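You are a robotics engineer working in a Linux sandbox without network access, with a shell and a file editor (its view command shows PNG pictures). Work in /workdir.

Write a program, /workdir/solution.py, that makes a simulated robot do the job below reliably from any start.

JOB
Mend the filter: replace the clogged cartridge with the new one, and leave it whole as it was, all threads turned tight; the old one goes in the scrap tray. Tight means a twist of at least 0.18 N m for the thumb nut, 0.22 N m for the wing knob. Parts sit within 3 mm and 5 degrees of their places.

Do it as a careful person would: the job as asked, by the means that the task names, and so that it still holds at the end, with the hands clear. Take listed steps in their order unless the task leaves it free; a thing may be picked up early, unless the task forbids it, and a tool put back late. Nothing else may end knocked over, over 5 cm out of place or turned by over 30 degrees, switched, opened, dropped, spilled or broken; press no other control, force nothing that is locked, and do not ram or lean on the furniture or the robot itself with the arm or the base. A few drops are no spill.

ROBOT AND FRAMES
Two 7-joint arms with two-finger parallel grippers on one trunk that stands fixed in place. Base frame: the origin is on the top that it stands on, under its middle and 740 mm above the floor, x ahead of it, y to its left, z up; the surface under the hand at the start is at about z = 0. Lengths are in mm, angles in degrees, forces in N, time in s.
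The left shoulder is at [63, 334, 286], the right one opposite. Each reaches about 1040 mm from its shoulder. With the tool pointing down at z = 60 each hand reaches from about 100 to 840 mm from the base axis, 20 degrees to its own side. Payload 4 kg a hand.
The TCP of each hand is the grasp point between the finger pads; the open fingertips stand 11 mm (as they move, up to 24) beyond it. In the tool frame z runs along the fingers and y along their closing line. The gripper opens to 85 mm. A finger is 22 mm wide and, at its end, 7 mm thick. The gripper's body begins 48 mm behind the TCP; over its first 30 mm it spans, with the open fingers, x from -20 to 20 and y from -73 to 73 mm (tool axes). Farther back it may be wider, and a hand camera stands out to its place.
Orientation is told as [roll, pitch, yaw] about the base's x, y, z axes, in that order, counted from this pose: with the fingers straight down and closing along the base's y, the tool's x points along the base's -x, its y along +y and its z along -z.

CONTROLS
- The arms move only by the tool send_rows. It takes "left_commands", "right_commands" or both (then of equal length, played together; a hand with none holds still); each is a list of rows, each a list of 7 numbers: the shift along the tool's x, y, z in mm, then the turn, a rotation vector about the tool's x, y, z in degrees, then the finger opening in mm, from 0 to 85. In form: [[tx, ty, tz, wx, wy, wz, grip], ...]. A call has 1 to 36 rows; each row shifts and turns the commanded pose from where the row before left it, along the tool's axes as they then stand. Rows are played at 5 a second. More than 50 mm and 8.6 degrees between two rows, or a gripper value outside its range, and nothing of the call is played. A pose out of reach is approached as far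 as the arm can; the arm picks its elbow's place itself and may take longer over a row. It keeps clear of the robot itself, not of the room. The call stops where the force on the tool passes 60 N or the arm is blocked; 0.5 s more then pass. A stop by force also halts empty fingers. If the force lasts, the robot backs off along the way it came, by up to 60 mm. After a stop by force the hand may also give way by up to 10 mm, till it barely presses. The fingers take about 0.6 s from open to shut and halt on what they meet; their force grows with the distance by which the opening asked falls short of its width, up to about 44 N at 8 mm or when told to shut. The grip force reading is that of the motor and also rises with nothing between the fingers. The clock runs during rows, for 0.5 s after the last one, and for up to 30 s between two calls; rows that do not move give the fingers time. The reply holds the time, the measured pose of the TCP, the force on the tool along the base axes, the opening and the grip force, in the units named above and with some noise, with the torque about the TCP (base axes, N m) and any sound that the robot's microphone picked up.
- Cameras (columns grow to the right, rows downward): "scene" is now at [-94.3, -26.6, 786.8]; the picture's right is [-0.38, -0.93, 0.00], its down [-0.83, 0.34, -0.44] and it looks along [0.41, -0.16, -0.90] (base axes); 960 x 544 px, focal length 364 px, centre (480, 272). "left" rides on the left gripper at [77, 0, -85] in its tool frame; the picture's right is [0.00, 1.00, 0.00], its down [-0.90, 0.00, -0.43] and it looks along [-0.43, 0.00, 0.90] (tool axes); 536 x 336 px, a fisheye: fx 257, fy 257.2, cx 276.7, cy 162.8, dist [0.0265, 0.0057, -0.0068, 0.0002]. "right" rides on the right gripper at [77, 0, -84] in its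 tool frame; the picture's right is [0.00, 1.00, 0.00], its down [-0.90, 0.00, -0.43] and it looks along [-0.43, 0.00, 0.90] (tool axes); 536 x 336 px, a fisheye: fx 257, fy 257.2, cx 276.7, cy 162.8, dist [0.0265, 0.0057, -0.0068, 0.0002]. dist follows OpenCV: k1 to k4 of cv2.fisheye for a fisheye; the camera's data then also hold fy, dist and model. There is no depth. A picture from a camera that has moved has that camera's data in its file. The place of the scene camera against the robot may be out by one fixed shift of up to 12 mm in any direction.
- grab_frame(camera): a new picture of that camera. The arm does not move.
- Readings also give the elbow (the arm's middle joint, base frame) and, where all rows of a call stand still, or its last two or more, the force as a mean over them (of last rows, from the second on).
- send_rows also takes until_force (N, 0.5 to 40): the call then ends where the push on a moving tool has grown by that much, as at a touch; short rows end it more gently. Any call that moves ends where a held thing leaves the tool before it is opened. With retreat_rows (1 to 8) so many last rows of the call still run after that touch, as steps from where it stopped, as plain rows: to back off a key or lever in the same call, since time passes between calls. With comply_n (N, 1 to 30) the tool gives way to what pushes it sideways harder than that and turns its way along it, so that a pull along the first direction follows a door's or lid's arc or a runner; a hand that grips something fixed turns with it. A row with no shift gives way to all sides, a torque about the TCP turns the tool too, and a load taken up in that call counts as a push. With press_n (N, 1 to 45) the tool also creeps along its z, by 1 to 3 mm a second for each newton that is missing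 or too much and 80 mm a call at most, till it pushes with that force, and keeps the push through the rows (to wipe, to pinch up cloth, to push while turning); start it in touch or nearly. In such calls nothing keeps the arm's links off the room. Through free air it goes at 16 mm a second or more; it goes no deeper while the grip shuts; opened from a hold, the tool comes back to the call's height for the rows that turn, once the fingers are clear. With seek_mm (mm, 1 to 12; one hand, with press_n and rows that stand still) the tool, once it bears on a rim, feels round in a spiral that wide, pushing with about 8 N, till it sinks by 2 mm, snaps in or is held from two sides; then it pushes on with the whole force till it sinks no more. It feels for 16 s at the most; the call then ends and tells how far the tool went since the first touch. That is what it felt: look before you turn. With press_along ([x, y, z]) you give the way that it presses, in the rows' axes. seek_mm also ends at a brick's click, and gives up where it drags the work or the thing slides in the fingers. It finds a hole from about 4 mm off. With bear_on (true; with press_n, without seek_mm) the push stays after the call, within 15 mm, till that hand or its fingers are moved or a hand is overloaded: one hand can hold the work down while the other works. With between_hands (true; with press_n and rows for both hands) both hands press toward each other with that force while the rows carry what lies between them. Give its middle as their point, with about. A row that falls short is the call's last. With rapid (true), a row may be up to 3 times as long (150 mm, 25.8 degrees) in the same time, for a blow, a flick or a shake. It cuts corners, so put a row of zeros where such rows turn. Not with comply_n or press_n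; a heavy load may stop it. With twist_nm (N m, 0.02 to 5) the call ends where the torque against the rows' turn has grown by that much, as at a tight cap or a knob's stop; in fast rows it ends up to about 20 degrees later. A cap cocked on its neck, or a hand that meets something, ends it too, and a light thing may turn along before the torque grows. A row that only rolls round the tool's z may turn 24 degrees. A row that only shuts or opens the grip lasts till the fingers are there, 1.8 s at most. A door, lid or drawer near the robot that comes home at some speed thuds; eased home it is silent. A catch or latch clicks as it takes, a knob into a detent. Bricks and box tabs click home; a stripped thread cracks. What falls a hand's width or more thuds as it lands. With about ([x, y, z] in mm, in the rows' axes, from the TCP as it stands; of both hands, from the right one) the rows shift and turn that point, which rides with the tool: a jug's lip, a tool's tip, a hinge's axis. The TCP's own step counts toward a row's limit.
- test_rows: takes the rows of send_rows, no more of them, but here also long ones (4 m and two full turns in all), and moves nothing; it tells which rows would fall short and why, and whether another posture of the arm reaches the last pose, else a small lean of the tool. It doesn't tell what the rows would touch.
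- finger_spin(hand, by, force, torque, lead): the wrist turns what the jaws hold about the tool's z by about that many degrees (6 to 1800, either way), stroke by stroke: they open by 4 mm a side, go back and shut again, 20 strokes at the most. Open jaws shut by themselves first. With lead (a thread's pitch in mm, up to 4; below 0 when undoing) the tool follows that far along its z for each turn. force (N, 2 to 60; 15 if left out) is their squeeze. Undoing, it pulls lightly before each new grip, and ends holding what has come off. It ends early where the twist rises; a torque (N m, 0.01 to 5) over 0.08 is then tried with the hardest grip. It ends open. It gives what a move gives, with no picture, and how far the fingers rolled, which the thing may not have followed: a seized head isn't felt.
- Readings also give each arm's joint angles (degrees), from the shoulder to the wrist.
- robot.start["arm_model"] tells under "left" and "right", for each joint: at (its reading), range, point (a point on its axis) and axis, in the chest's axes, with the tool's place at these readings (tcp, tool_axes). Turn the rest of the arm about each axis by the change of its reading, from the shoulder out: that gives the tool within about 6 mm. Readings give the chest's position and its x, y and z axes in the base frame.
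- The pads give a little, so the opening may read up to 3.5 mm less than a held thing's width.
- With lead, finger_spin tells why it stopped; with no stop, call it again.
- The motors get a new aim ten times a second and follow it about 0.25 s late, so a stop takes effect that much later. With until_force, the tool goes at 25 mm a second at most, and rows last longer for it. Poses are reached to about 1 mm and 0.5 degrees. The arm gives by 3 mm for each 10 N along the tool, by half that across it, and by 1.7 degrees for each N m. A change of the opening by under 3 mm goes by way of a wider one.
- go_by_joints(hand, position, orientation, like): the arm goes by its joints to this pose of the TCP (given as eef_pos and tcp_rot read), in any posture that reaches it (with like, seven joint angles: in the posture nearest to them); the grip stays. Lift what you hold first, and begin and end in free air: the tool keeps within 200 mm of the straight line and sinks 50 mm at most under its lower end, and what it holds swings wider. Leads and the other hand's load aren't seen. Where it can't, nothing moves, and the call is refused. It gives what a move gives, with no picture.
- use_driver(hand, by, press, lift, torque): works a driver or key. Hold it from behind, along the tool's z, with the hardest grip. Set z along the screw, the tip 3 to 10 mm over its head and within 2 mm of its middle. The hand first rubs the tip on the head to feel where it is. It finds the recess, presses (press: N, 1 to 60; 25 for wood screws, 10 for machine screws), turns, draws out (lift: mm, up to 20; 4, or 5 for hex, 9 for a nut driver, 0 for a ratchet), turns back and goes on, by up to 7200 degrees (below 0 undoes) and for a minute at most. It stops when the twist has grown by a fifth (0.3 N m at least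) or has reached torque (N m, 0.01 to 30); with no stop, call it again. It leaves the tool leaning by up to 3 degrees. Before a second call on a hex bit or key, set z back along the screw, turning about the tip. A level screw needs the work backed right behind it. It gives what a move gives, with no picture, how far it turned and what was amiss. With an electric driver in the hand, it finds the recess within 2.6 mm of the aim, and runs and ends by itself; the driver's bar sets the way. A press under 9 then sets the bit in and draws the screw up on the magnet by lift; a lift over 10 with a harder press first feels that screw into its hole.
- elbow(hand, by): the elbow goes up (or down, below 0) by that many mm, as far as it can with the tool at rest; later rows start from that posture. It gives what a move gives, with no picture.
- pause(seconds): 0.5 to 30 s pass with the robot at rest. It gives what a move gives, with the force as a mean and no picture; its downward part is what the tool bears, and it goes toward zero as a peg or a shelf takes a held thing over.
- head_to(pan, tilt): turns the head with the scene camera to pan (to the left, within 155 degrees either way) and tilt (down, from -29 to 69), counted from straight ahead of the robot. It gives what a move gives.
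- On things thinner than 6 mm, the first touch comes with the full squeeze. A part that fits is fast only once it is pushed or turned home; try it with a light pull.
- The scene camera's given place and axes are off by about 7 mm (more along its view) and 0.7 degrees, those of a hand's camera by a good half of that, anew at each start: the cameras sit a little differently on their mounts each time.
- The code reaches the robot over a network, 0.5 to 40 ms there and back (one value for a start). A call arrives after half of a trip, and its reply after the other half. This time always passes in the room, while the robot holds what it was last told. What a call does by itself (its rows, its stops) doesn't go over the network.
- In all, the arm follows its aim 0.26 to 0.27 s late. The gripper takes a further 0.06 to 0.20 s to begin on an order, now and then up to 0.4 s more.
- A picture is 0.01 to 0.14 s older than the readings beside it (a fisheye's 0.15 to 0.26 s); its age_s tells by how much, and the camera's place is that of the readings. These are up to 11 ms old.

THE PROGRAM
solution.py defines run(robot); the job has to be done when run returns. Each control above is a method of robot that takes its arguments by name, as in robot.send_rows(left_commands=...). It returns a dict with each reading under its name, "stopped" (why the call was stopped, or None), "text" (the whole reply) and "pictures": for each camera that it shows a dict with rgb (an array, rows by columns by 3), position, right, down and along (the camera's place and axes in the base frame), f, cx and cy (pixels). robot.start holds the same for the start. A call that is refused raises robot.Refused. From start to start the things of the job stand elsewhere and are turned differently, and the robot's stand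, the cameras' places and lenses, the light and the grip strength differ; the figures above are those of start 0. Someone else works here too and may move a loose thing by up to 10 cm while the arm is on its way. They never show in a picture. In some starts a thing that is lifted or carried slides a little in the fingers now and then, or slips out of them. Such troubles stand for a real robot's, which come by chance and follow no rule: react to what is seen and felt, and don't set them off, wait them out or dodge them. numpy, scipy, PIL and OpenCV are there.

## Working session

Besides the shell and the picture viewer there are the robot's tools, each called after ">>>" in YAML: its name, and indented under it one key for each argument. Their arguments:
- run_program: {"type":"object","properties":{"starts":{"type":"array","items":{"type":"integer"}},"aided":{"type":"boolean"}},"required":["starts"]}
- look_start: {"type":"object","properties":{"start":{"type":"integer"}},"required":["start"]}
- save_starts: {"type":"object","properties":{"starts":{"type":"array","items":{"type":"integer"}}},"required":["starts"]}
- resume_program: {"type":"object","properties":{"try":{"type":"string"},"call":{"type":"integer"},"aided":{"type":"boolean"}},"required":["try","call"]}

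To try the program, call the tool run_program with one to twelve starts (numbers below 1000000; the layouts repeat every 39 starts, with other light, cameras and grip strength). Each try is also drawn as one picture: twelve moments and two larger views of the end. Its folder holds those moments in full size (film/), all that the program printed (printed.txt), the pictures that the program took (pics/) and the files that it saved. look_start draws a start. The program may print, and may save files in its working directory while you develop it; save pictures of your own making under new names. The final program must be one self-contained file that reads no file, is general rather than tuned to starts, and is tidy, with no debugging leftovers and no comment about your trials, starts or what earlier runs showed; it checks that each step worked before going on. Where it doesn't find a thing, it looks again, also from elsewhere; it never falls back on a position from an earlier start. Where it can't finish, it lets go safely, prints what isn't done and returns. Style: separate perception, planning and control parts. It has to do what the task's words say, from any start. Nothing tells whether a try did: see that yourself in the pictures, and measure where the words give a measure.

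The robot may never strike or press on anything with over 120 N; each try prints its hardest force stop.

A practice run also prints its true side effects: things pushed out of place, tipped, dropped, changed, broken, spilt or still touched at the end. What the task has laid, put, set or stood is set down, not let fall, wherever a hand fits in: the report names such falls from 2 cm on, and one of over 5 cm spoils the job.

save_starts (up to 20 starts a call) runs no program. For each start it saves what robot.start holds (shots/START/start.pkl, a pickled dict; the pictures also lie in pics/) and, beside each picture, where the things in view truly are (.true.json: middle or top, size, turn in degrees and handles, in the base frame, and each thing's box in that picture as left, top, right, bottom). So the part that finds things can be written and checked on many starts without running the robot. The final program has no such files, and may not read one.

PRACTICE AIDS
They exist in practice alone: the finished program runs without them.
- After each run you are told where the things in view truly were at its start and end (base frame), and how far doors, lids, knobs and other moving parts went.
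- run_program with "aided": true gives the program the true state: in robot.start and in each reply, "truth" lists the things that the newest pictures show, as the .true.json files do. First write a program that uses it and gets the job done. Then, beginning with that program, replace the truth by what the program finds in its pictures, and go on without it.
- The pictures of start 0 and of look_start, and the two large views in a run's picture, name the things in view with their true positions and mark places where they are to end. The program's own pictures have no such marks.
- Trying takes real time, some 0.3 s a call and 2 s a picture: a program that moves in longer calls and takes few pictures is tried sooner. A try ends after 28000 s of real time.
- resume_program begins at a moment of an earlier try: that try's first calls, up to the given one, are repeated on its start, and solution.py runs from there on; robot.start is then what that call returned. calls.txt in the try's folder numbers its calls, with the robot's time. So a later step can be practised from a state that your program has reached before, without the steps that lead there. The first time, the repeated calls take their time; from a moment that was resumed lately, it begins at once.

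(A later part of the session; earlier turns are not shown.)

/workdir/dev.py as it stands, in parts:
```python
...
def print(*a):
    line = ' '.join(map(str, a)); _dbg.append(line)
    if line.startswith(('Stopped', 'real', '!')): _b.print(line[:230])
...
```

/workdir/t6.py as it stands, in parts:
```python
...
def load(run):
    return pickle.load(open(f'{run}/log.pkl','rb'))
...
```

```bash
cd /workdir && cat src/c_plan.py
```

```text
# ======================================================================================
# Planning
# ======================================================================================

class World:
    """What is known of the things. A part is fitted in the filter, loose on the table, or neither."""

    UNKNOWN_TOP = 275.0

    def __init__(self):
        self.filter = None
        self.table = None
        self.fitted = {OLD, NUT, BOWL, KNOB}
        self.loose = {}

    def seat_of(self, part):
        return Place.upright(self.filter.xy, part.seat, self.filter.yaw)

    def things(self, without=None):
        """The solids and place of everything that is known."""
        things = [(FILTER_SOLIDS, self.filter)] + [([part.body], self.seat_of(part)) for part in self.fitted]
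        return things + [([part.body], place) for part, place in self.loose.items() if part is not without]

    def blocks(self, without=()):
        """Upright blocks with round corners: (place, half sides, corner radius, top)."""
        blocks = [(self.filter, PLATE[:2], 0, 10), (self.filter, (97, 9), 0, 26)]
        if "filter" not in without:
            blocks += [(self.filter, (0, 0), 50, 36), (self.filter, (0, 0), 4, ROD_TOP)]
            blocks += [(self.filter, (0, 0), part.radius, part.seat + part.height) for part in self.fitted]
        for part, place in self.loose.items():
            if part is TRAY and part not in without:
                blocks.append((place, (75, 65), 0, part.height))
            elif part not in without:
                body = place.put(part.body)
                middle = body.mean(0)
                radius = np.linalg.norm((body - middle)[:, :2], axis=1).max()
                blocks.append((Place.upright(middle), (0, 0), radius, body[:, 2].max()))
        return blocks

    def distance(self, points, without=()):
        """From the points to the nearest thing on the table; below zero within one."""
        distance = np.full(points.shape[:-1], 1000.0)
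        if self.filter is None:
            return distance
        gaps = [(self.table.open_radius(points[..., :2]), points[..., 2] - self.UNKNOWN_TOP)] if self.table else []
        for place, halves, radius, top in self.blocks(without):
            beyond = np.abs((points - place.origin) @ place.axes)[..., :2] - halves
            aside = np.linalg.norm(np.maximum(beyond, 0), axis=-1) + np.minimum(beyond.max(-1), 0) - radius
            gaps.append((aside, points[..., 2] - top))
        for aside, above in gaps:
            outside = np.hypot(np.maximum(aside, 0), np.maximum(above, 0))
            distance = np.minimum(distance, outside + np.minimum(np.maximum(aside, above), 0))
        return distance


TRAY_LEANS = (OLD.lean, OLD.lean + 10, OLD.lean + 20)   # leaning farther reaches farther


def densify(routes, step, angle):
    """Poses along routes (..., waypoints, 5), at most `step` mm and `angle` degrees apart."""
    poses = []
    for start, end in zip(np.moveaxis(routes, -2, 0), np.moveaxis(routes, -2, 0)[1:]):
        change = end - start
        count = max(np.linalg.norm(change[..., :3], axis=-1).max() / step,
                    np.linalg.norm(change[..., 3:], axis=-1).max() / angle)
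        poses += [start + share * change for share in np.linspace(0, 1, int(np.ceil(count - 1e-6)) + 1)[1:]]
    return np.stack(poses or [routes[..., -1, :]], -2)


class Planner:
    """Chooses among routes for one arm by following each with the arm's model."""

    UNFIT = 1500.0      # a route that costs more would hit something or leave the arm's reach
    STROKE = 180.0

    def __init__(self, kinematics, world, robot_balls):
        self.kinematics, self.world, self.robot_balls = kinematics, world, robot_balls

    def costs(self, joints, routes, without=()):
        """For each route: nearness to joint limits and obstacles, elbow swing, and turning time."""
        kinematics, count = self.kinematics, len(routes)
        joints = np.tile(joints, (count, 1))
        spare, clear, miss, swing = np.full(count, 99.0), np.full(count, 99.0), np.zeros(count), np.zeros(count)
        for poses in densify(routes, 45, 20).transpose(1, 0, 2):
            joints = kinematics.follow(kinematics.follow(joints, poses), poses)
            tcp, balls = kinematics.balls(joints)
            room = np.minimum(joints - kinematics.limits[:, 0], kinematics.limits[:, 1] - joints)
            bent_wrist = joints[:, 5] * np.sign(kinematics.zero[5]) + 5
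            spare = np.minimum.reduce([spare, bent_wrist, (room * [1, 1, 1, 3, 1, 1.5, 1]).min(1)])
            miss = np.maximum(miss, np.linalg.norm(tcp - poses[:, :3], axis=1))
            clear = np.minimum(clear, self._clearance(balls, without))
            swing = np.maximum(swing, np.abs(kinematics.elbow_swing(joints)))
        turning = np.abs(np.diff(routes[..., 3:], axis=1)).sum((1, 2))
        return (4 * np.maximum(20 - spare, 0) ** 2 + 0.5 * np.maximum(35 - clear, 0) ** 2
                + 60 * np.maximum(-clear, 0) + 200 * np.maximum(miss - 3, 0)
                + 0.01 * np.maximum(swing - 100, 0) ** 2 + 0.1 * turning
                + joints ** 2 @ [0.001, 0, 0.001, 0, 0.005, 0, 0.003])

    def joints_after(self, joints, route):
        joints = joints[None]
        for pose in densify(route, 20, 8):
            joints = self.kinematics.follow(self.kinematics.follow(joints, pose[None]), pose[None])
        return joints[0]

    def _clearance(self, balls, without):
        centres, radii, hand = balls[..., :3], balls[..., 3], len(Kinematics.HAND)
        gaps = [self.world.distance(centres, without) - radii, centres[:, 4:, 2] - radii[:, 4:] + 15]
        for own, others in ((balls, self.robot_balls), (balls[:, :hand], self.kinematics.base_balls())):
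            between = np.linalg.norm(own[..., None, :3] - others[:, :3], axis=-1) - own[..., 3:] - others[:, 3]
            gaps.append(between.min(-1) - 10)
        return np.concatenate(gaps, 1).min(1)

    def route(self, joints, here, goal, hover, travel, leans=(0,), yaws=None, without=()):
        """The best way up to `travel`, across, and down to `hover` over the goal, and its cost.
        The hand must also be able to go on down to the goal."""
        yaws = here[3] + np.arange(-330, 331, 15.0) if yaws is None else np.asarray(yaws)
        raised = np.array([*here[:2], max(here[2], travel), *here[3:]])
        ends = [np.array([*goal[:2], max(hover, travel), yaw, lean]) for lean in leans for yaw in yaws]
        routes = np.array([[here, raised, (raised + end) / 2 * [1, 1, 1, 1, kept], end,
                            [*goal[:2], hover, *end[3:]], [*goal, *end[3:]]]
                           for end in ends for kept in ((1, 0) if here[4] + max(leans) > 5 else (1,))])
        costs = self.costs(joints, routes, without) + 8 * np.abs(routes[:, -1, 4] - leans[0])
        return routes[costs.argmin(), :-1], costs.min()

    def stroke_end(self, joints, here, way):
        """The yaw at which half-turn strokes one way (+1 undoes) had best end."""
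        ends = here[3] + way * np.arange(0, 1.2 * self.STROKE, 15.0)
        routes = np.array([[here] + [[*here[:3], end - way * back, 0] for back in (0, self.STROKE, self.STROKE / 2)]
                           for end in ends])
        return ends[self.costs(joints, routes, ("filter",)).argmin()]

    def parking_spots(self, part):
        """Bare spots near the filter where the arm can work on the part from above, the best first."""
        world = self.world
        spots = np.vstack([world.filter.xy + radius * heading(np.arange(0, 360, 10.0))
                           for radius in np.arange(130, 460, 20)])
        low, high = (np.c_[spots, np.full(len(spots), z)] for z in (0.0, 85.0))
        fixed = np.vstack([self.robot_balls, self.kinematics.base_balls()])
        fixed = fixed[fixed[:, 2] < 350]
        from_robot = (np.linalg.norm(spots[:, None] - fixed[:, :2], axis=-1) - fixed[:, 3]).min(1)
        reach = np.linalg.norm(spots - self.kinematics.shoulder[:2], axis=1)
        shortfalls = [part.radius + 55 - world.distance(low), part.radius + 70 - world.distance(high),
                      130 - from_robot, 130 - world.table.open_radius(spots), 330 - reach, reach - 640,
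                      100 - spots[:, 0], 3 * (part.radius + 25 - world.table.bare_radius(spots))]
        costs = np.linalg.norm(spots - world.filter.xy, axis=1) + 4 * np.maximum(shortfalls, 0).sum(0)
        return spots[np.argsort(costs)]

    def parking(self, joints, here, part, travel):
        """The best of the parking spots that the arm gets to with ease."""
        tried = []
        for spot in self.parking_spots(part):
            if all(np.linalg.norm(spot - other) > 60 for _, other in tried):
                tried.append((self.route(joints, here, [*spot, part.grip], part.grip + 20, travel)[1], spot))
                if tried[-1][0] < 150 or len(tried) == 6:
                    break
        return min(tried, key=lambda pair: pair[0])[1]

    def job_cost(self, joints, here):
        """How hard it is for this arm to reach the filter, the tray and the new cartridge."""
        axis = self.world.filter.xy
        route, total = self.route(joints, here, [*axis, NUT.seat + NUT.grip], 200, 300, without=("filter",))
        joints, here = self.joints_after(joints, route), route[-1]
        total *= 4
        total += self.route(joints, here, [*axis, OLD.seat + OLD.grip], 190, 190, (OLD.lean,), without=("filter",))[1]
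        for part, place in self.world.loose.items():
            leans = TRAY_LEANS if part is TRAY else (part.lean,)
            total += self.route(joints, here, [*place.xy, NEW.grip], 120, 190, leans, without=(part,))[1]
        return total
```

```bash
cd /workdir && cat src/d_control.py
```

```text
# ======================================================================================
# Control
# ======================================================================================

class Lost(Trouble):
    """The held part is no longer between the fingers."""


class Link:
    """The robot, and the newest of each of its readings."""

    def __init__(self, robot):
        self.robot, self.reading = robot, dict(robot.start)

    def call(self, control, **arguments):
        reply = getattr(self.robot, control)(**arguments)
        self.reading.update(reply)
        return reply


class Hand:
    """Moves one arm and its fingers. Rows count from the commanded pose, which `aim` keeps track of."""

    STEP, TURN, ROLL, ROWS = 40.0, 7.5, 22.5, 36

    def __init__(self, link, side):
        self.link, self.side = link, side
        self.kinematics = Kinematics(link.reading, side)
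        self.aim = self.place
        self.opening = 85.0
        self.holding = None
        self.hang = 0.0     # how far the held part's foot is under the TCP

    def _read(self, name):
        return np.array(self.link.reading[f"{self.side}_{name}"], float)

    position = property(lambda self: self._read("eef_pos"))
    force = property(lambda self: self._read("contact_force"))
    torque = property(lambda self: self._read("wrist_torque"))
    joints = property(lambda self: self._read("joint angles"))
    gap = property(lambda self: float(self._read("finger_gap")))
    place = property(lambda self: Place(self.position, turn("xyz", self._read("tcp_rot")) @ tool_axes(0, 0)))
    pose = property(lambda self: self.aim.tool_pose)

    def balls(self):
        return np.vstack([self.kinematics.balls(self.joints[None])[1][0], self.kinematics.base_balls()])

    def still(self, count=1):
        return [[0.0] * 6 + [self.opening]] * count

    def rows_through(self, poses):
        last, rows = self.aim, []
        for pose in poses:
            place = Place(np.array(pose[:3], float), tool_axes(pose[3], pose[4]))
            spin = Rotation.from_matrix(last.axes.T @ place.axes).as_rotvec(degrees=True)
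            rows.append([*map(float, (place.origin - last.origin) @ last.axes), *map(float, spin), self.opening])
            last = place
        return rows

    def roll_rows(self, yaw_by, rise=0.0, rate=ROLL):
        count = int(np.ceil(abs(yaw_by) / rate - 0.02))
        return [[0.0, 0.0, float(-rise / count), 0.0, 0.0, float(-yaw_by / count), self.opening] for _ in range(count)]

    def grip_rows(self, opening):
        self.opening = float(opening)
        return self.still()

    def played(self, rows, stopped):
        """Moves the aim on by the rows; after a stop or a shortfall it begins anew where the tool is."""
        for row in rows:
            spin = Rotation.from_rotvec(row[3:6], degrees=True).as_matrix()
            self.aim = Place(self.aim.put(row[:3]), self.aim.axes @ spin)
        shift, angle = self.aim.apart(self.place)
        if stopped or shift > 7 or angle > 3.5:
            self.aim = self.place

    def send(self, rows, **limits):
        """Plays the rows; tells whether something stopped them."""
        stopped = self.link.call("send_rows", **{f"{self.side}_commands": rows}, **limits)["stopped"]
        self.played(rows, stopped or "press_n" in limits)
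        if self.holding and ("left the tool" in (stopped or "") or self.gap < self.holding.width - 8):
            part, self.holding = self.holding, None
            raise Lost(f"the {part.name} slipped from the fingers")
        return bool(stopped)

    def path(self, waypoints, step, angle=TURN):
        """Poses from here through the waypoints."""
        here = self.pose
        here[3] = waypoints[0][3] + wrap(here[3] - waypoints[0][3])
        return densify(np.array([here, *waypoints]), step, angle)

    def follow(self, waypoints, step=STEP):
        """Goes through free air, and slows down at the end."""
        poses = self.path(waypoints, step)
        if len(poses) > 1:
            poses = np.vstack([poses[:-1], poses[-1] + np.outer([0.4, 0.12, 0], poses[-2] - poses[-1])])
        for _ in range(len(poses) // self.ROWS + 4):
            if self.send(self.rows_through(poses[:self.ROWS])):
                raise Trouble(f"the {self.side} arm was stopped on its way")
            last, poses = poses[:self.ROWS][-1], poses[self.ROWS:]
            if np.abs(wrap(self.pose - last)).max() > 0.5:
                poses = np.vstack([self.path([last], step / 2, self.TURN / 2), poses])
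            elif not len(poses):
                return
        raise Trouble(f"the {self.side} arm fell short of its aim")

    def settle(self, pose, within=0.6):
        """In free air: goes to the pose, and takes up what the move leaves over."""
        goal = Place(np.array(pose[:3], float), tool_axes(pose[3], pose[4]))
        if max(goal.apart(self.aim)) > 0.3:
            self.send(self.rows_through(self.path([pose], 8, 4)))
        for _ in range(3):
            shift, angle = goal.apart(self.place)
            if shift < within and angle < max(within, 0.8):
                return
            self.aim = self.place
            self.send(self.rows_through(self.path([pose], 8, 4)))

    def feel(self, pose, force):
        """Goes slowly to the pose; tells whether it met something on the way."""
        poses = self.path([pose], 4)
        return any(self.send(self.rows_through(poses[first:first + self.ROWS]), until_force=force)
                   for first in range(0, len(poses), self.ROWS))

    def seek_down(self, width):
        """Feels round for the hole under the held part, and pushes it in."""
        self.send(self.still(4), press_n=8, seek_mm=width, press_along=[float(value) for value in -self.aim.axes[2]])

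    def grip(self, opening):
        self.holding = None
        self.send(self.grip_rows(opening))

    def raise_elbow(self):
        if abs(self.kinematics.elbow_swing(self.joints[None])[0]) > 80 and abs(self.joints[6]) < 130:
            self.link.call("elbow", hand=self.side, by=400)


class Eyes:
    """Takes pictures, with the cameras' errors taken out and the robot masked."""

    def __init__(self, link, hands):
        self.link, self.hands = link, hands
        self.mount = np.zeros(6)
        self.scene_shift = np.zeros(3)

    def _grab(self, camera):
        return self.link.call("grab_frame", camera=camera)["pictures"][camera]

    def scene(self):
        view = View(self._grab("scene"))
        view.position += self.scene_shift
        balls = np.vstack([stand_balls(), *(hand.balls() for hand in self.hands)])
        return Picture(view, view.behind(balls + [0, 0, 0, 8]))

    def from_hand(self, hand):
        self.link.call("pause", seconds=0.5)
        view = View(self._grab(hand.side), self.mount)
        others = [other.balls() for other in self.hands if other is not hand]
        hidden = view.behind(np.vstack([stand_balls(), hand.kinematics.base_balls(), *others]))
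        hidden |= view.covered(finger_solids(hand.gap), hand.place, 2)
        return Picture(view, hidden | view.beyond_lens())


def raised(pose, z):
    return np.r_[pose[:2], z, pose[3:]]


class Job:
    """Takes the filter apart, swaps the cartridge and builds it up again."""

    REST = (380.0, 320.0, 450.0)
    TRAVEL = 190.0
    ATTEMPTS = 6

    def __init__(self, robot):
        self.link = Link(robot)
        self.hands = [Hand(self.link, side) for side in ("left", "right")]
        self.eyes = Eyes(self.link, self.hands)
        self.world = World()
        self.hand = self.planner = None
        self.knob_yaw = 0.0

    def steps(self):
        return [("find the filter", self.survey),
                ("take off the wing knob", lambda: self.remove(KNOB, self.park)),
                ("take off the bowl", lambda: self.remove(BOWL, self.park)),
                ("take off the thumb nut", lambda: self.remove(NUT, self.park)),
                ("put the clogged cartridge in the scrap tray", lambda: self.remove(OLD, self.scrap)),
                ("fit the new cartridge", lambda: self.deliver(NEW, self.put_on)),
                ("turn the thumb nut tight", lambda: self.deliver(NUT, self.put_on)),
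                ("fit the bowl", lambda: self.deliver(BOWL, self.put_on)),
                ("turn the wing knob tight", lambda: self.deliver(KNOB, self.put_on)),
                ("draw back", self.draw_back)]

    # ---- getting about ----

    def planner_for(self, hand):
        others = [other.balls() for other in self.hands if other is not hand]
        return Planner(hand.kinematics, self.world, np.vstack([stand_balls(), *others]))

    def travel_height(self):
        return max(self.TRAVEL, ROD_TOP + 20 + self.hand.hang) if self.hand.holding else self.TRAVEL

    def go_over(self, goal, hover, **choices):
        """Brings the hand to `hover` over the goal, and gives that pose."""
        hand = self.hand
        hand.raise_elbow()
        route, cost = self.planner.route(hand.joints, hand.pose, goal, hover, self.travel_height(), **choices)
        print(f"  route to {np.round(goal)} yaw {wrap(route[-1, 3]):.0f} lean {route[-1, 4]:.0f} cost {cost:.0f}")
        if cost > 4 * Planner.UNFIT:
            raise Trouble("there is no safe way for the arm")
        hand.follow(route)
        return route[-1]

    def rise(self, z, step=Hand.STEP):
        if self.hand.position[2] < z:
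            self.hand.follow([raised(self.hand.pose, z)], step)

    def rest_both(self):
        paths = []
        for hand in self.hands:
            goal = np.array(self.REST) * [1, np.sign(hand.kinematics.shoulder[1]), 1]
            planner = Planner(hand.kinematics, self.world, stand_balls())
            paths.append(hand.path(planner.route(hand.joints, hand.pose, goal, goal[2], 340)[0], Hand.STEP))
        for first in range(0, max(map(len, paths)), Hand.ROWS):
            indices = np.arange(first, min(first + Hand.ROWS, max(map(len, paths))))
            rows = {f"{hand.side}_commands": hand.rows_through(path[np.minimum(indices, len(path) - 1)])
                    for hand, path in zip(self.hands, paths)}
            if self.link.call("send_rows", **rows)["stopped"]:
                raise Trouble("the arms were stopped on their way up")
            for hand in self.hands:
                hand.played(rows[f"{hand.side}_commands"], False)

    def draw_back(self):
        hand = self.hand
        self.rise(self.TRAVEL + 40)
        goal = np.array(self.REST) * [1, np.sign(hand.kinematics.shoulder[1]), 1]
        hand.follow(self.planner.route(hand.joints, hand.pose, goal, goal[2], 340)[0])

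    # ---- finding things ----

    def survey(self):
        world = self.world
        self.rest_both()
        for pan in (0, 45, -45, 90, -90):
            self.link.call("head_to", pan=pan, tilt=60)
            scene = self.eyes.scene()
            world.filter = scene.find_filter()
            if world.filter:
                break
        else:
            raise Trouble("the filter is nowhere in sight")
        self.map_table(scene)
        self.hand = min(self.hands, key=lambda hand: self.planner_for(hand).job_cost(hand.joints, hand.pose))
        self.planner = self.planner_for(self.hand)
        seen_at = world.filter.origin
        self.calibrate()
        self.eyes.scene_shift = world.filter.origin - seen_at
        scene.view.position += self.eyes.scene_shift
        self.map_table(scene)

    def map_table(self, scene):
        world = self.world
        world.loose = {}
        for part in (TRAY, NEW):
            place, score = scene.find(part, world.things(), world.filter.xy, 520)
            print(f"  scene: {part.name} {place and place.xy.round()} {score:.2f}")
            if score > 0.5:
                world.loose[part] = place
        world.table = TableMap(scene, world.things(), world.filter.xy)

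    def calibrate(self):
        """Looks at the filter from several sides, which gives its axis and the hand camera's error."""
        hand, world = self.hand, self.world
        pose = self.go_over([*world.filter.xy, 200], 270, without=("filter",))
        hand.settle(pose, 1.5)
        pictures = [self.eyes.from_hand(hand)]
        world.filter = pictures[0].find_filter() or world.filter
        hand.follow([[*world.filter.xy, 195, pose[3], 0]])
        end = self.planner.stroke_end(hand.joints, hand.pose, 1)
        for yaw_by in (end - hand.pose[3], -180, 90):
            hand.send(hand.roll_rows(yaw_by))
            pictures.append(self.eyes.from_hand(hand))
        hand.settle(self.go_over([*world.filter.xy, 190], 190, leans=(OLD.lean,), without=("filter",)), 1.5)
        pictures.append(self.eyes.from_hand(hand))
        world.filter, self.knob_yaw, self.eyes.mount, quality = calibrate(pictures, world.filter)
        print(f"  filter {world.filter.xy.round(2)} knob {self.knob_yaw:.1f} mount {self.eyes.mount.round(2)} {quality:.2f}")
        if quality < 0.4:
            raise Trouble("the filter could not be made out from close by")

    def look(self, part, near=None, within=150.0):
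        """Looks for a loose part with the hand's camera, and notes its place."""
        picture = self.eyes.from_hand(self.hand)
        if self.hand.holding:
            picture.hidden |= picture.view.covered([self.hand.holding.body], self.held_place(), 4)
        place, score = picture.find(part, self.world.things(part), near, within, expected=self.world.loose.get(part))
        print(f"  hand: {part.name} {place and place.xy.round(1)} {place and round(place.yaw)} {score:.2f}")
        if score < 0.55:
            return None
        self.world.loose[part] = place
        return place

    def held_place(self):
        pose = self.hand.pose
        return Place.upright(pose, pose[2] - self.hand.hang, pose[3])

    def search(self, part):
        """Looks over the table for a part that is not where it was thought to be."""
        world = self.world
        centre = world.loose[part].xy if part in world.loose else world.filter.xy
        for spot in [centre, *(centre + 130 * heading(np.arange(0, 360, 90.0)))]:
            self.hand.settle(self.go_over([*spot, 260], 260, leans=(20, 35, 50)), 2)
            if self.look(part, centre, 500):
                return
        raise Trouble(f"the {part.name} is nowhere in sight")

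    # ---- handling parts ----

    def grip_yaws(self, part, yaw):
        """The yaws at which the hand can take the part; None where any will do."""
        if part.is_round:
            return None
        period = 90.0 if part is TRAY else 180.0
        here = self.hand.pose[3]
        return here + wrap(yaw - here, period) + np.arange(-360, 361, period)

    def grasp(self, part, pose, foot):
        """Goes down round the part and shuts the fingers; tells whether they hold it."""
        hand = self.hand
        if hand.feel(pose, 10):
            return False
        hand.settle(pose)
        hand.grip(0)
        if abs(hand.gap - part.width) > 4:
            hand.grip(part.opening)
            return False
        hand.holding, hand.hang = part, hand.position[2] - foot
        return True

    def fetch(self, part):
        """Picks a loose part up from the table."""
        hand, world = self.hand, self.world
        for _ in range(self.ATTEMPTS):
            if part not in world.loose:
                self.search(part)
            thought = world.loose[part]
            hand.opening = max(part.opening, 66.0)
            pose = self.go_over([*thought.xy, part.grip], max(125, part.grip + 60), leans=(part.lean,),
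                                yaws=self.grip_yaws(part, thought.yaw), without=(part,))
            hand.settle(pose, 2)
            place = self.look(part, thought.xy)
            if place is None:
                self.search(part)
            elif np.linalg.norm(place.xy - thought.xy) < 25 and self.take(part, place):
                del world.loose[part]
                self.rise(part.grip + 40, 15)
                self.eyes.from_hand(hand)
                return
        raise Trouble(f"the {part.name} could not be picked up")

    def take(self, part, place):
        """From over a loose part: goes nearer, looks once more, and grasps it."""
        hand, top = self.hand, self.hand.position[2]

        def aim(place, z):
            yaw = hand.pose[3]
            return np.array([*place.xy, z, yaw if part.is_round else yaw + wrap(place.yaw - yaw, 180), part.lean])

        near = aim(place, part.height + 28)
        hand.follow([raised(near, top), near])
        hand.settle(near, 1.0)
        place = self.look(part, place.xy, 12)
        if place:
            hand.opening = part.opening
            hand.settle(aim(place, near[2]))
            if self.grasp(part, aim(place, part.grip), 0.0):
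                return True
        self.rise(top)
        return False

    def set_down(self, pose, level):
        """Lowers the held part till it bears on the level, and lets go."""
        hand, part = self.hand, self.hand.holding
        above = raised(pose, level + hand.hang + 16)
        hand.follow([above], 25)
        hand.settle(above, 1.5)
        self.eyes.from_hand(hand)
        hand.feel(raised(pose, level + hand.hang - 8), 4)
        hand.grip(min(part.opening, part.width + 12))
        self.rise(level + part.height + 45, 25)

    def park(self, part):
        hand = self.hand
        spot = self.planner.parking(hand.joints, hand.pose, part, self.travel_height())
        pose = self.go_over([*spot, part.grip], hand.hang + 50, leans=(part.lean,))
        self.set_down(pose, 0.0)
        self.world.loose[part] = Place.upright(spot, 0.0, pose[3])
        self.look(part, spot, 60)

    def scrap(self, part):
        world = self.world
        for _ in range(self.ATTEMPTS):
            if TRAY not in world.loose:
                self.search(TRAY)
            thought = world.loose[TRAY]
            pose = self.go_over([*thought.xy, TRAY_FLOOR + part.grip], 150, leans=TRAY_LEANS,
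                                yaws=self.grip_yaws(TRAY, thought.yaw), without=(TRAY,))
            self.hand.settle(pose, 2)
            place = self.look(TRAY, thought.xy)
            if place is None:
                self.search(TRAY)
            elif np.linalg.norm(place.xy - thought.xy) < 25:
                pose = np.r_[place.xy, pose[2], pose[3] + wrap(place.yaw - pose[3], 90), pose[4]]
                self.hand.follow([pose])
                self.set_down(pose, TRAY_FLOOR)
                self.rise(150)
                self.eyes.from_hand(self.hand)
                return
        raise Trouble("the scrap tray could not be reached")

    def take_off(self, part):
        """Takes a part out of the filter and lifts it clear of the rod."""
        hand, world = self.hand, self.world
        hand.opening = part.opening
        pose = self.go_over([*world.filter.xy, part.seat + part.grip], 180, leans=(part.lean,),
                            yaws=self.grip_yaws(part, self.knob_yaw), without=("filter",))
        hand.settle(pose, 1.0)
        self.look(TRAY)
        near = raised(pose, part.seat + part.height + 26)
        hand.follow([near], 25)
        hand.settle(near)
        if not self.grasp(part, raised(pose, part.seat + part.grip), part.seat):
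            raise Trouble(f"the {part.name} could not be gripped")
        self.eyes.from_hand(hand)
        if part.pitch:
            self.unscrew(part)
        world.fitted.remove(part)
        pose = np.r_[world.filter.xy, hand.pose[2:]]
        if hand.feel(raised(pose, pose[2] + 30), 15):
            raise Trouble(f"the {part.name} does not come off")
        hand.follow([raised(pose, ROD_TOP + 20 + hand.hang)], 12)
        self.eyes.from_hand(hand)

    def put_on(self, part):
        """Brings the held part over the rod and down to its place."""
        hand, world = self.hand, self.world
        pose = self.go_over([*world.filter.xy, part.seat + part.grip], ROD_TOP + 20 + hand.hang,
                            leans=(part.lean,), without=("filter",))
        hand.settle(pose, 1.0)
        self.eyes.from_hand(hand)
        rest = part.seat + part.travel + hand.hang
        near = raised(pose, rest + {NEW: 16, BOWL: 36}.get(part, ROD_TOP + 5 - part.seat - part.travel))
        hand.follow([near], 15)
        hand.settle(near)
        self.eyes.from_hand(hand)
        hand.feel(raised(pose, rest - 5), 5)
        print(f"  {part.name} stops {hand.position[2] - rest:.1f} over its place")
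        if hand.position[2] > rest + 2.5:
            hand.seek_down(6)
            print(f"  {part.name} stops {hand.position[2] - rest:.1f} over its place")
            if hand.position[2] > rest + 2.5:
                raise Trouble(f"the {part.name} does not go down")
        if part.pitch:
            self.screw_on(part)
        hand.grip(part.opening)
        world.fitted.add(part)
        self.rise(180, 25)
        self.eyes.from_hand(hand)

    def remove(self, part, put):
        self.take_off(part)
        self.deliver(part, put)

    def deliver(self, part, put):
        """Does `put` with the part, and picks it up first whenever it is not in the hand."""
        for _ in range(self.ATTEMPTS):
            try:
                if self.hand.holding is not part:
                    self.fetch(part)
                return put(part)
            except Lost as loss:
                print(" ", loss)
                self.world.loose.pop(part, None)
                self.hand.grip(part.opening)
                self.rise(self.TRAVEL)
                self.eyes.from_hand(self.hand)
        raise Trouble(f"the {part.name} keeps slipping")

    # ---- threads ----

    def regrip(self, part, z, end, way):
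        """Lets go, centres on the rod and goes back half a turn if need be.
        Gives the rows that grip again, and how far the stroke then has to go."""
        hand = self.hand
        hand.holding = None
        centred = np.array([*self.world.filter.xy, z, hand.pose[3], 0.0])
        to_go = wrap(way * (end - centred[3]) - 90) + 90
        back = Planner.STROKE if to_go < 70 else 0.0
        hand.send(hand.grip_rows(part.opening) + hand.rows_through([centred]) + hand.roll_rows(-way * back))
        hand.aim.origin += 0.7 * (hand.position - hand.aim.origin)
        centred[3] = hand.pose[3]
        return hand.rows_through([centred]) + hand.grip_rows(0), to_go + back

    def check_grip(self, part):
        if abs(self.hand.gap - part.width) > 5:
            raise Trouble(f"the fingers do not hold the {part.name}")

    def unscrew(self, part):
        """Half turns with a light pull, till the part follows the pull."""
        hand = self.hand
        end = self.planner.stroke_end(hand.joints, hand.pose, 1)
        hand.holding, rows, to_go, risen = None, [], max(end - hand.pose[3], 20.0), 0.0
        while risen < part.travel + 3 * part.pitch:
            lead = part.pitch * to_go / 360
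            pull = 2.5 * min(to_go / 180, 1) if risen + lead > 0.7 * part.travel else 0.0
            hand.send(rows + hand.roll_rows(to_go, lead + pull) + hand.still(3 if pull else 0))
            self.check_grip(part)
            risen += lead
            print(f"  risen {risen:.2f} z {hand.position.round(1)} F {hand.force} gap {hand.gap}")
            if pull and hand.force[2] > -3 and not hand.feel(raised(hand.pose, hand.pose[2] + 7), 7):
                hand.holding, hand.hang = part, part.grip
                return
            rows, to_go = self.regrip(part, part.seat + part.grip + min(risen, part.travel), end, 1)
        raise Trouble(f"the {part.name} does not come off its thread")

    def screw_on(self, part):
        """Half turns down the thread till the twist rises, then slowly on to the full twist."""
        hand = self.hand
        end = self.planner.stroke_end(hand.joints, hand.pose, -1)
        hand.holding, rows, to_go, sunk = None, [], max(hand.pose[3] - end, 20.0), 0.0
        while sunk < part.travel + 4 * part.pitch:
            yaw = hand.pose[3]
            near_seat = sunk > part.travel - 0.8 * part.pitch
            rows += hand.roll_rows(-to_go, -part.pitch * to_go / 360 - 0.8, 12 if near_seat else Hand.ROLL)
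            met = hand.send(rows, twist_nm=0.2)
            self.check_grip(part)
            sunk += part.pitch * (wrap(yaw - hand.pose[3] - 120) + 120) / 360
            print(f"  sunk {sunk:.2f} z {hand.position.round(1)} F {hand.force} T {hand.torque} gap {hand.gap} {met}")
            rows, to_go = self.regrip(part, part.seat + part.grip + max(part.travel - sunk, 0.0), end, -1)
            if met and sunk > part.travel - 1.2 * part.pitch:
                hand.send(rows)
                yaw = hand.pose[3]
                tight = hand.send(hand.roll_rows(-min(to_go, 100), 0, 3), twist_nm=part.twist)
                print(f"  tight {tight} after {wrap(yaw - hand.pose[3]):.0f} gap {hand.gap}", hand.torque)
                if tight:
                    return
                rows, to_go = self.regrip(part, part.seat + part.grip, end, -1)
        raise Trouble(f"the {part.name} does not turn tight")


def run(robot):
    job = Job(robot)
    steps = job.steps()
    for index, (name, step) in enumerate(steps):
        print(f"{name} ({job.link.reading['clock']:.0f} s)")
        try:
            step()
        except (Trouble, robot.Refused) as trouble:
            print(f"Stopped: {trouble}. Not done: {'; '.join(name for name, _ in steps[index:])}.")
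            return
```

```bash
cd /workdir && cat dev.py; cat t_util.py t6.py lg.py
```

```text
# ---------------- development hooks (not part of the final program) ----------------
import pickle as _pk, time as _time, sys as _sys
import builtins as _b
_dbg = []
def print(*a):
    line = ' '.join(map(str, a)); _dbg.append(line)
    if line.startswith(('Stopped', 'real', '!')): _b.print(line[:230])
_call = Link.call
_state = {'last': {}, 'n': 0, 'rel': None, 'job': None, 'log': []}
_NAMES = {'bowl': 'filter bowl'}
def _dev_call(self, control, **arguments):
    reply = _call(self, control, **arguments)
    _state['n'] += 1
    job = _state['job']
    T = {t['name']: t for t in reply.get('truth', []) if 'centre' in t}
    held = job.hand.holding if job and job.hand else None
    if reply.get('stopped') and 'until_force' not in arguments and 'twist_nm' not in arguments or reply.get('heard') or 'out of reach' in reply.get('text', '') and control != 'elbow':
        print(f"    [call {_state['n']} {control}] stopped={reply.get('stopped')} heard={reply.get('heard')}", [l[:200] for l in reply['text'].split('\n') if 'out of reach' in l])
    for name, t in T.items():
        old = _state['last'].get(name)
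        if held and name == _NAMES.get(held.name, held.name):
            h = job.hand
            rel = (np.array(t['centre']) - h.position) @ turn('z', h.pose[3])
            rel = np.r_[rel, t['tilt']]
            if _state['rel'] is None or _state['rel'][0] != name or np.abs(rel - _state['rel'][1]).max() > 1.6:
                print(f"    [call {_state['n']} t={self.reading['clock']}] in hand {name}: {rel.round(1)} tcp z {h.position[2]} gap {h.gap}")
                _state['rel'] = (name, rel)
        elif old and (np.linalg.norm(np.subtract(t['centre'], old['centre'])) > 3 or abs(t['tilt'] - old['tilt']) > 3):
            print(f"    [call {_state['n']} t={self.reading['clock']}] MOVED {name}: {old['centre']} -> {t['centre']} tilt {t['tilt']} yaw {t['yaw']}", job.hand.position if job.hand else '')
        _state['last'][name] = t
    if control == 'grab_frame':
        f = _sys._getframe(3)
        _state['log'].append(dict(n=_state['n'], camera=arguments['camera'], pic=reply['pictures'][arguments['camera']],
            reading={k: v for k, v in self.reading.items() if k not in ('pictures', 'text', 'truth')}, truth=dict(_state['last']),
            held=held and held.name, hang=job.hand and job.hand.hang, mount=job.eyes.mount.copy(), where=f.f_code.co_name + '/' + f.f_back.f_code.co_name,
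            part=getattr(f.f_locals.get('part'), 'name', None), side=job.hand and job.hand.side))
    return reply
Link.call = _dev_call
_played = Hand.played
def _dev_played(self, rows, stopped):
    aim = self.aim
    for row in rows:
        aim = Place(aim.put(row[:3]), aim.axes @ Rotation.from_rotvec(row[3:6], degrees=True).as_matrix())
    shift, angle = aim.apart(self.place)
    if not stopped and (shift > 6 or angle > 2.5):
        print(f"    [call {_state['n']}] {self.side} off aim {shift:.1f} mm {angle:.1f} deg, {len(rows)} rows, q {self.joints}", [l[:300] for l in self.link.reading['text'].split('\n') if not l.startswith(('left_','right_','chest','head','clock'))])
    _played(self, rows, stopped)
Hand.played = _dev_played
_init = Job.__init__
def _dev_init(self, robot):
    _init(self, robot); _state['job'] = self
    _state['last'].update({t['name']: t for t in robot.start.get('truth', []) if 'centre' in t})
Job.__init__ = _dev_init
_steps = Job.steps
def _dev_steps(self):
    def wrap_step(index, step):
        def go():
            if self.hand:
                W = self.world
                _pk.dump(dict(n=_state['n'], side=self.hand.side, mount=self.eyes.mount, shift=self.eyes.scene_shift, knob_yaw=self.knob_yaw,
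                    filter=(W.filter.origin, W.filter.axes), table=W.table.__dict__, fitted=[p.name for p in W.fitted],
                    loose={p.name: (q.origin, q.axes) for p, q in W.loose.items()}, opening=self.hand.opening, last=_state['last']), open(f'state{index}.pkl', 'wb'))
                print(f'    [state{index} saved after call {_state["n"]}]')
            step()
        return go
    steps = [(name, wrap_step(i, step)) for i, (name, step) in enumerate(_steps(self))]
    if RESUME:
        S = _pk.load(open(f'/workdir/runs/{RESUME[0]}/state{RESUME[1]}.pkl', 'rb')); W = self.world
        P = {p.name: p for p in (KNOB, BOWL, NUT, OLD, NEW, TRAY)}
        self.hand = self.hands[S['side'] == 'right']; self.hand.opening = S['opening']
        self.eyes.mount, self.eyes.scene_shift, self.knob_yaw = S['mount'], S['shift'], S['knob_yaw']
        W.filter = Place(*S['filter']); W.table = TableMap.__new__(TableMap); W.table.__dict__.update(S['table'])
        W.fitted = {P[n] for n in S['fitted']}; W.loose = {P[n]: Place(*q) for n, q in S['loose'].items()}
        self.planner = self.planner_for(self.hand); _state['n'] = S['n']; _state['last'].update(S['last'])
        steps = steps[RESUME[1]:RESUME[2]]
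    return steps
Job.steps = _dev_steps
RESUME = None
_run = run
def run(robot):
    t = _time.time()
    try:
        _run(robot)
    finally:
        _pk.dump(_state['log'], open('log.pkl', 'wb'))
        print('real time', round(_time.time() - t), 'calls', _state['n'])
        open('debug.txt', 'w').write('\n'.join(_dbg) + '\n')
import json,pickle,numpy as np
from core import *
def start(s): return pickle.load(open(f'shots/{s}/start.pkl','rb'))
def truths(s):
    th={}
    for c in ('scene','left','right'):
        for t in json.load(open(f'shots/{s}/pics/000_{c}.true.json'))['things']:
            if 'centre' in t: th.setdefault(t['name'],t)
    return th
def robot_balls(d):
    B=[stand_balls()]
    for h in ('left','right'):
        K=Kinematics(d,h); B+= [K.balls(np.array([d[h+'_joint angles']]))[1][0],K.base_balls()]
    return np.vstack(B)
def tool_of(pic):
    ax=np.array([pic['right'],pic['down'],pic['along']],float)
    loc=np.array([[0,1,0],[-.9025,0,-.4306],[-.4306,0,.9025]])
    R=ax.T@loc; p=np.array(pic['position'])-R@[76.4,0.4,-84.7]
    return Place(p,R)
def handpic(f,gap=85,mount=np.zeros(6)):
    d=pickle.load(open(f,'rb')); pic=d['pic']; r=d['r']
    gap=r.get('left_finger_gap',gap)
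    v=View(pic,mount); T=tool_of(pic)
    hid=v.covered(finger_solids(gap),T,2)
    return Picture(v,hid),T
def draw(P,items,centre=None,half=70,k=3,gamma=.7):
    v=P.view; im=(255*(v.rgb/255)**gamma).astype(np.uint8)
    im[P.hidden]=im[P.hidden]*.7+np.array([0,0,70])
    im=cv2.resize(im,None,fx=k,fy=k,interpolation=cv2.INTER_CUBIC)
    for solids,place in items:
        pts,_=v.contour(solids,place)
        for u in (v.project(place.put(pts))+.5)*k-.5: cv2.circle(im,tuple(int(round(x)) for x in u),1,(0,255,0),-1) if k>2 else cv2.circle(im,tuple(int(round(x)) for x in u),0,(0,255,0),-1)
    if centre is not None:
        u=(v.project(centre)*k).astype(int); h=half*k
        im=cv2.copyMakeBorder(im,h,h,h,h,cv2.BORDER_CONSTANT); u=np.clip(u,0,[v.size[0]*k,v.size[1]*k]); im=im[u[1]:u[1]+2*h,u[0]:u[0]+2*h]
    return im
from cam import save
np.set_printoptions(precision=2,suppress=True,linewidth=200)
from t_util import *
import glob,sys
def load(run):
    return pickle.load(open(f'{run}/log.pkl','rb'))
def tool_place(e):
    r=e['reading']; h=e['camera']
    return Place(np.array(r[h+'_eef_pos']), turn('xyz',r[h+'_tcp_rot'])@tool_axes(0,0))
def picture(e,mount=None):
    r=e['reading']; h=e['camera']; v=View(e['pic'],e['mount'] if mount is None else mount)
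    hid=v.behind(stand_balls())|v.covered(finger_solids(r[h+'_finger_gap']),tool_place(e),2)|v.beyond_lens()
    return Picture(v,hid)
if __name__=='__main__':
  for run in sorted(glob.glob('runs/026_*')):
    L=[e for e in load(run) if e['camera']!='scene']
    Ps=[picture(e) for e in L]; T=L[-1]['truth']
    c=np.array(T['wing knob']['centre'][:2]); yaw=T['wing knob']['yaw']
    pl,ky,m,q=calibrate(Ps,Place.upright(c+3,0,yaw))
    out=[]
    for P in Ps:
        o=Outline(P,KNOB.solids,'red',P.hidden,lambda v:Place.upright(v,116,v[2])); v=fit([o],[*pl.xy,ky],100,(3,2))
        above=P.hidden|P.view.covered([*FILTER_SOLIDS[1:],cylinder(46,0,110)],pl,4)
        o2=Outline(P,[box(*PLATE[:2],0,PLATE[2])],'slate',above,lambda v:Place.upright(v,0,v[2])); w=fit([o2],[*pl.xy,pl.yaw],100,(3,2))
        R=turn('z',tool_place(L[Ps.index(P)]).tool_pose[3])[:2,:2]
        out.append(np.r_[(v[:2]-c)@R,(w[:2]-c)@R].round(1))
    print(run[5:],(pl.xy-c).round(2),m.round(1),*out)
    if run.endswith('t2'):
        save([draw(P,[([box(*PLATE[:2],0,PLATE[2])],pl),(KNOB.solids,Place.upright(pl.xy,116,ky))],[*c,70],half=125,k=2) for P in Ps],cols=3)
# montage of logged pictures: lg.py run first last [cols]
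from t6 import *
def annotate(im,text):
    im=np.ascontiguousarray(im); cv2.putText(im,text,(4,14),0,.5,(255,0,0),1); return im
if __name__=='__main__':
    L=load('runs/'+sys.argv[1]); a,b=int(sys.argv[2]),int(sys.argv[3])
    ims=[annotate(cv2.resize((255*(np.asarray(e['pic']['rgb'])/255)**.75).astype(np.uint8),(536,336)),f"{e['n']} {e['where']} {e['part']}") for e in L if a<=e['n']<=b]
    save(ims,cols=int(sys.argv[4]) if len(sys.argv)>4 else 3)
```

```bash
cd /workdir && cat cam.py | head -40; python3 - <<'E'
from t6 import *
for r in ('028_start0','028_start2'):
    L=load('runs/'+r)
    print(r,[(e['n'],e['where'].split('/')[0],(e['held'] or '')[:4]) for e in L])
E
tail -30 runs/028_start0/debug.txt | cut -c1-200
```

```text
import numpy as np, cv2, pickle
class Cam:
    def __init__(s,pic):
        s.p=np.array(pic['position'],float); s.R=np.array([pic['right'],pic['down'],pic['along']],float)
        s.fx=pic['f']; s.fy=pic.get('fy',pic['f']); s.c=np.array([pic['cx'],pic['cy']]); s.k=pic.get('dist') if pic.get('model')=='fisheye' else None
        s.rgb=np.asarray(pic['rgb'])
    def proj(s,P):
        X=(np.asarray(P,float)-s.p)@s.R.T
        if s.k is None: return X[...,:2]/X[...,2:]*[s.fx,s.fy]+s.c
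        r=np.hypot(X[...,0],X[...,1])+1e-9; t=np.arctan2(r,X[...,2]); t2=t*t
        td=t*(1+t2*(s.k[0]+t2*(s.k[1]+t2*(s.k[2]+t2*s.k[3]))))
        return X[...,:2]*(td/r)[...,None]*[s.fx,s.fy]+s.c
def load(f): return Cam(pickle.load(open(f,'rb'))['pic'])
def circ(c,r,z,n=90):
    a=np.linspace(0,2*np.pi,n); return np.c_[c[0]+r*np.cos(a),c[1]+r*np.sin(a),np.full(n,z)]
def zoom(cam,P,half=60,k=5,curves=(),gamma=1.0):
    u=np.round(cam.proj(P)).astype(int)
    im=cv2.copyMakeBorder(cam.rgb,half,half,half,half,cv2.BORDER_CONSTANT)[u[1]:u[1]+2*half,u[0]:u[0]+2*half]
    im=(255*(im/255.)**gamma).astype(np.uint8)
    im=cv2.resize(im,None,fx=k,fy=k,interpolation=cv2.INTER_CUBIC)
    for C in curves:
        q=(cam.proj(C)-u+half+.5)*k-.5
        for x in q[::2]: cv2.circle(im,(int(round(x[0])),int(round(x[1]))),1,(0,255,0),-1)
    return im
def save(ims,f='pics/m.png',cols=None):
    cols=cols or len(ims)
    while len(ims)%cols: ims=ims+[np.zeros_like(ims[0])]
    cv2.imwrite(f,np.vstack([np.hstack(ims[i:i+cols]) for i in range(0,len(ims),cols)])[...,::-1])
028_start0 [(3, 'survey', ''), (6, 'calibrate', ''), (10, 'calibrate', ''), (13, 'calibrate', ''), (16, 'calibrate', ''), (19, 'calibrate', ''), (24, 'look', ''), (34, 'take_off', 'wing'), (64, 'take_off', 'wing'), (69, 'set_down', 'wing'), (74, 'look', ''), (77, 'look', ''), (85, 'take_off', 'bowl'), (89, 'take_off', 'bowl'), (96, 'set_down', 'bowl'), (101, 'look', ''), (104, 'look', ''), (113, 'take_off', 'thum'), (144, 'take_off', 'thum'), (150, 'set_down', 'thum'), (155, 'look', ''), (159, 'look', ''), (166, 'take_off', 'clog'), (170, 'take_off', 'clog'), (174, 'look', 'clog'), (178, 'set_down', 'clog'), (184, 'scrap', ''), (187, 'look', ''), (191, 'look', ''), (203, 'fetch', 'new '), (207, 'put_on', 'new '), (213, 'put_on',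 'new '), (218, 'put_on', ''), (221, 'look', ''), (225, 'look', ''), (237, 'fetch', 'thum'), (241, 'put_on', 'thum'), (247, 'put_on', 'thum'), (280, 'put_on', ''), (284, 'look', ''), (288, 'look', ''), (299, 'fetch', 'bowl'), (303, 'deliver', ''), (306, 'look', ''), (310, 'look', ''), (314, 'look', ''), (317, 'look', ''), (320, 'look', ''), (326, 'look', ''), (330, 'look', ''), (333, 'look', ''), (337, 'look', ''), (340, 'look', ''), (344, 'look', ''), (348, 'look', ''), (352, 'look', ''), (355, 'look', ''), (359, 'look', ''), (364, 'look', '')]
028_start2 [(3, 'survey', ''), (6, 'calibrate', ''), (10, 'calibrate', ''), (13, 'calibrate', ''), (16, 'calibrate', ''), (19, 'calibrate', ''), (23, 'look', ''), (32, 'take_off', 'wing'), (63, 'take_off', 'wing'), (68, 'set_down', 'wing'), (73, 'look', ''), (77, 'look', ''), (82, 'take_off', 'bowl'), (86, 'take_off', 'bowl'), (90, 'set_down', 'bowl'), (95, 'look', ''), (98, 'look', ''), (109, 'take_off', 'thum'), (139, 'take_off', 'thum'), (144, 'set_down', 'thum'), (149, 'look', ''), (153, 'look', ''), (163, 'take_off', 'clog'), (167, 'take_off', 'clog'), (170, 'look', 'clog'), (176, 'set_down', 'clog'), (182, 'scrap', ''), (185, 'look', ''), (189, 'look', ''), (198, 'fetch', 'new '), (202, 'put_on', 'new '), (206, 'put_on', 'new '), (211, 'put_on', ''), (214, 'look', ''), (217, 'look', ''), (227, 'fetch', 'thum'), (232, 'put_on', 'thum'), (238, 'put_on', 'thum'), (272, 'put_on', ''), (276, 'look', ''), (280, 'look', ''), (288, 'fetch', 'bowl'), (295, 'put_on', 'bowl'), (300, 'put_on', 'bowl'), (305, 'put_on', ''), (308, 'look', ''), (311, 'look', ''), (322, 'fetch', 'wing'), (327, 'put_on', 'wing'), (333, 'put_on', 'wing'), (366, 'put_on', '')]
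    [call 300 t=580.4] in hand filter bowl: [ -60.2  -83.1 -200.8   87. ] tcp z 248.8 gap 0.1
  the bowl slipped from the fingers
  route to [215.   1. 260.] yaw 120 lean 20 cost 9
  hand: bowl [699.4  56.9] 9 0.39
  route to [345.   1. 260.] yaw 135 lean 20 cost 6
  hand: bowl [-136.2  -74.2] 11 0.29
  route to [215. 131. 260.] yaw 135 lean 20 cost 6
  hand: bowl [-276.4   55.1] 8 0.28
  route to [ 85.   1. 260.] yaw 105 lean 20 cost 11
  hand: bowl [241.8  53.8] -58 0.82
  route to [242.  54.  99.] yaw 60 lean 0 cost 23
  hand: bowl [247.7  48.5] 19 0.69
  hand: bowl [248.6  43.9] -67 0.33
  route to [248.  48.  99.] yaw 60 lean 0 cost 14
  hand: bowl [248.4  48.3] 41 0.72
  hand: bowl [247.8  44.3] 9 0.33
  route to [248.  48.  99.] yaw 60 lean 0 cost 14
  hand: bowl [248.4  48.1] 96 0.72
  hand: bowl [247.6  44.5] -1 0.34
  route to [248.  48.  99.] yaw 60 lean 0 cost 15
  hand: bowl [248.6  48.2] 49 0.71
  hand: bowl [247.4  44.1] 125 0.40
  route to [249.  48.  99.] yaw 60 lean 0 cost 14
  hand: bowl [249.   48.4] 50 0.72
  hand: bowl [247.1  44.5] 127 0.44
  route to [249.  48.  99.] yaw 60 lean 0 cost 14
  hand: bowl [249.   47.9] -7 0.73
  hand: bowl [246.9  44.6] 81 0.43
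Stopped: the bowl could not be picked up. Not done: fit the bowl; turn the wing knob tight; draw back.
real time 1083 calls 365
```

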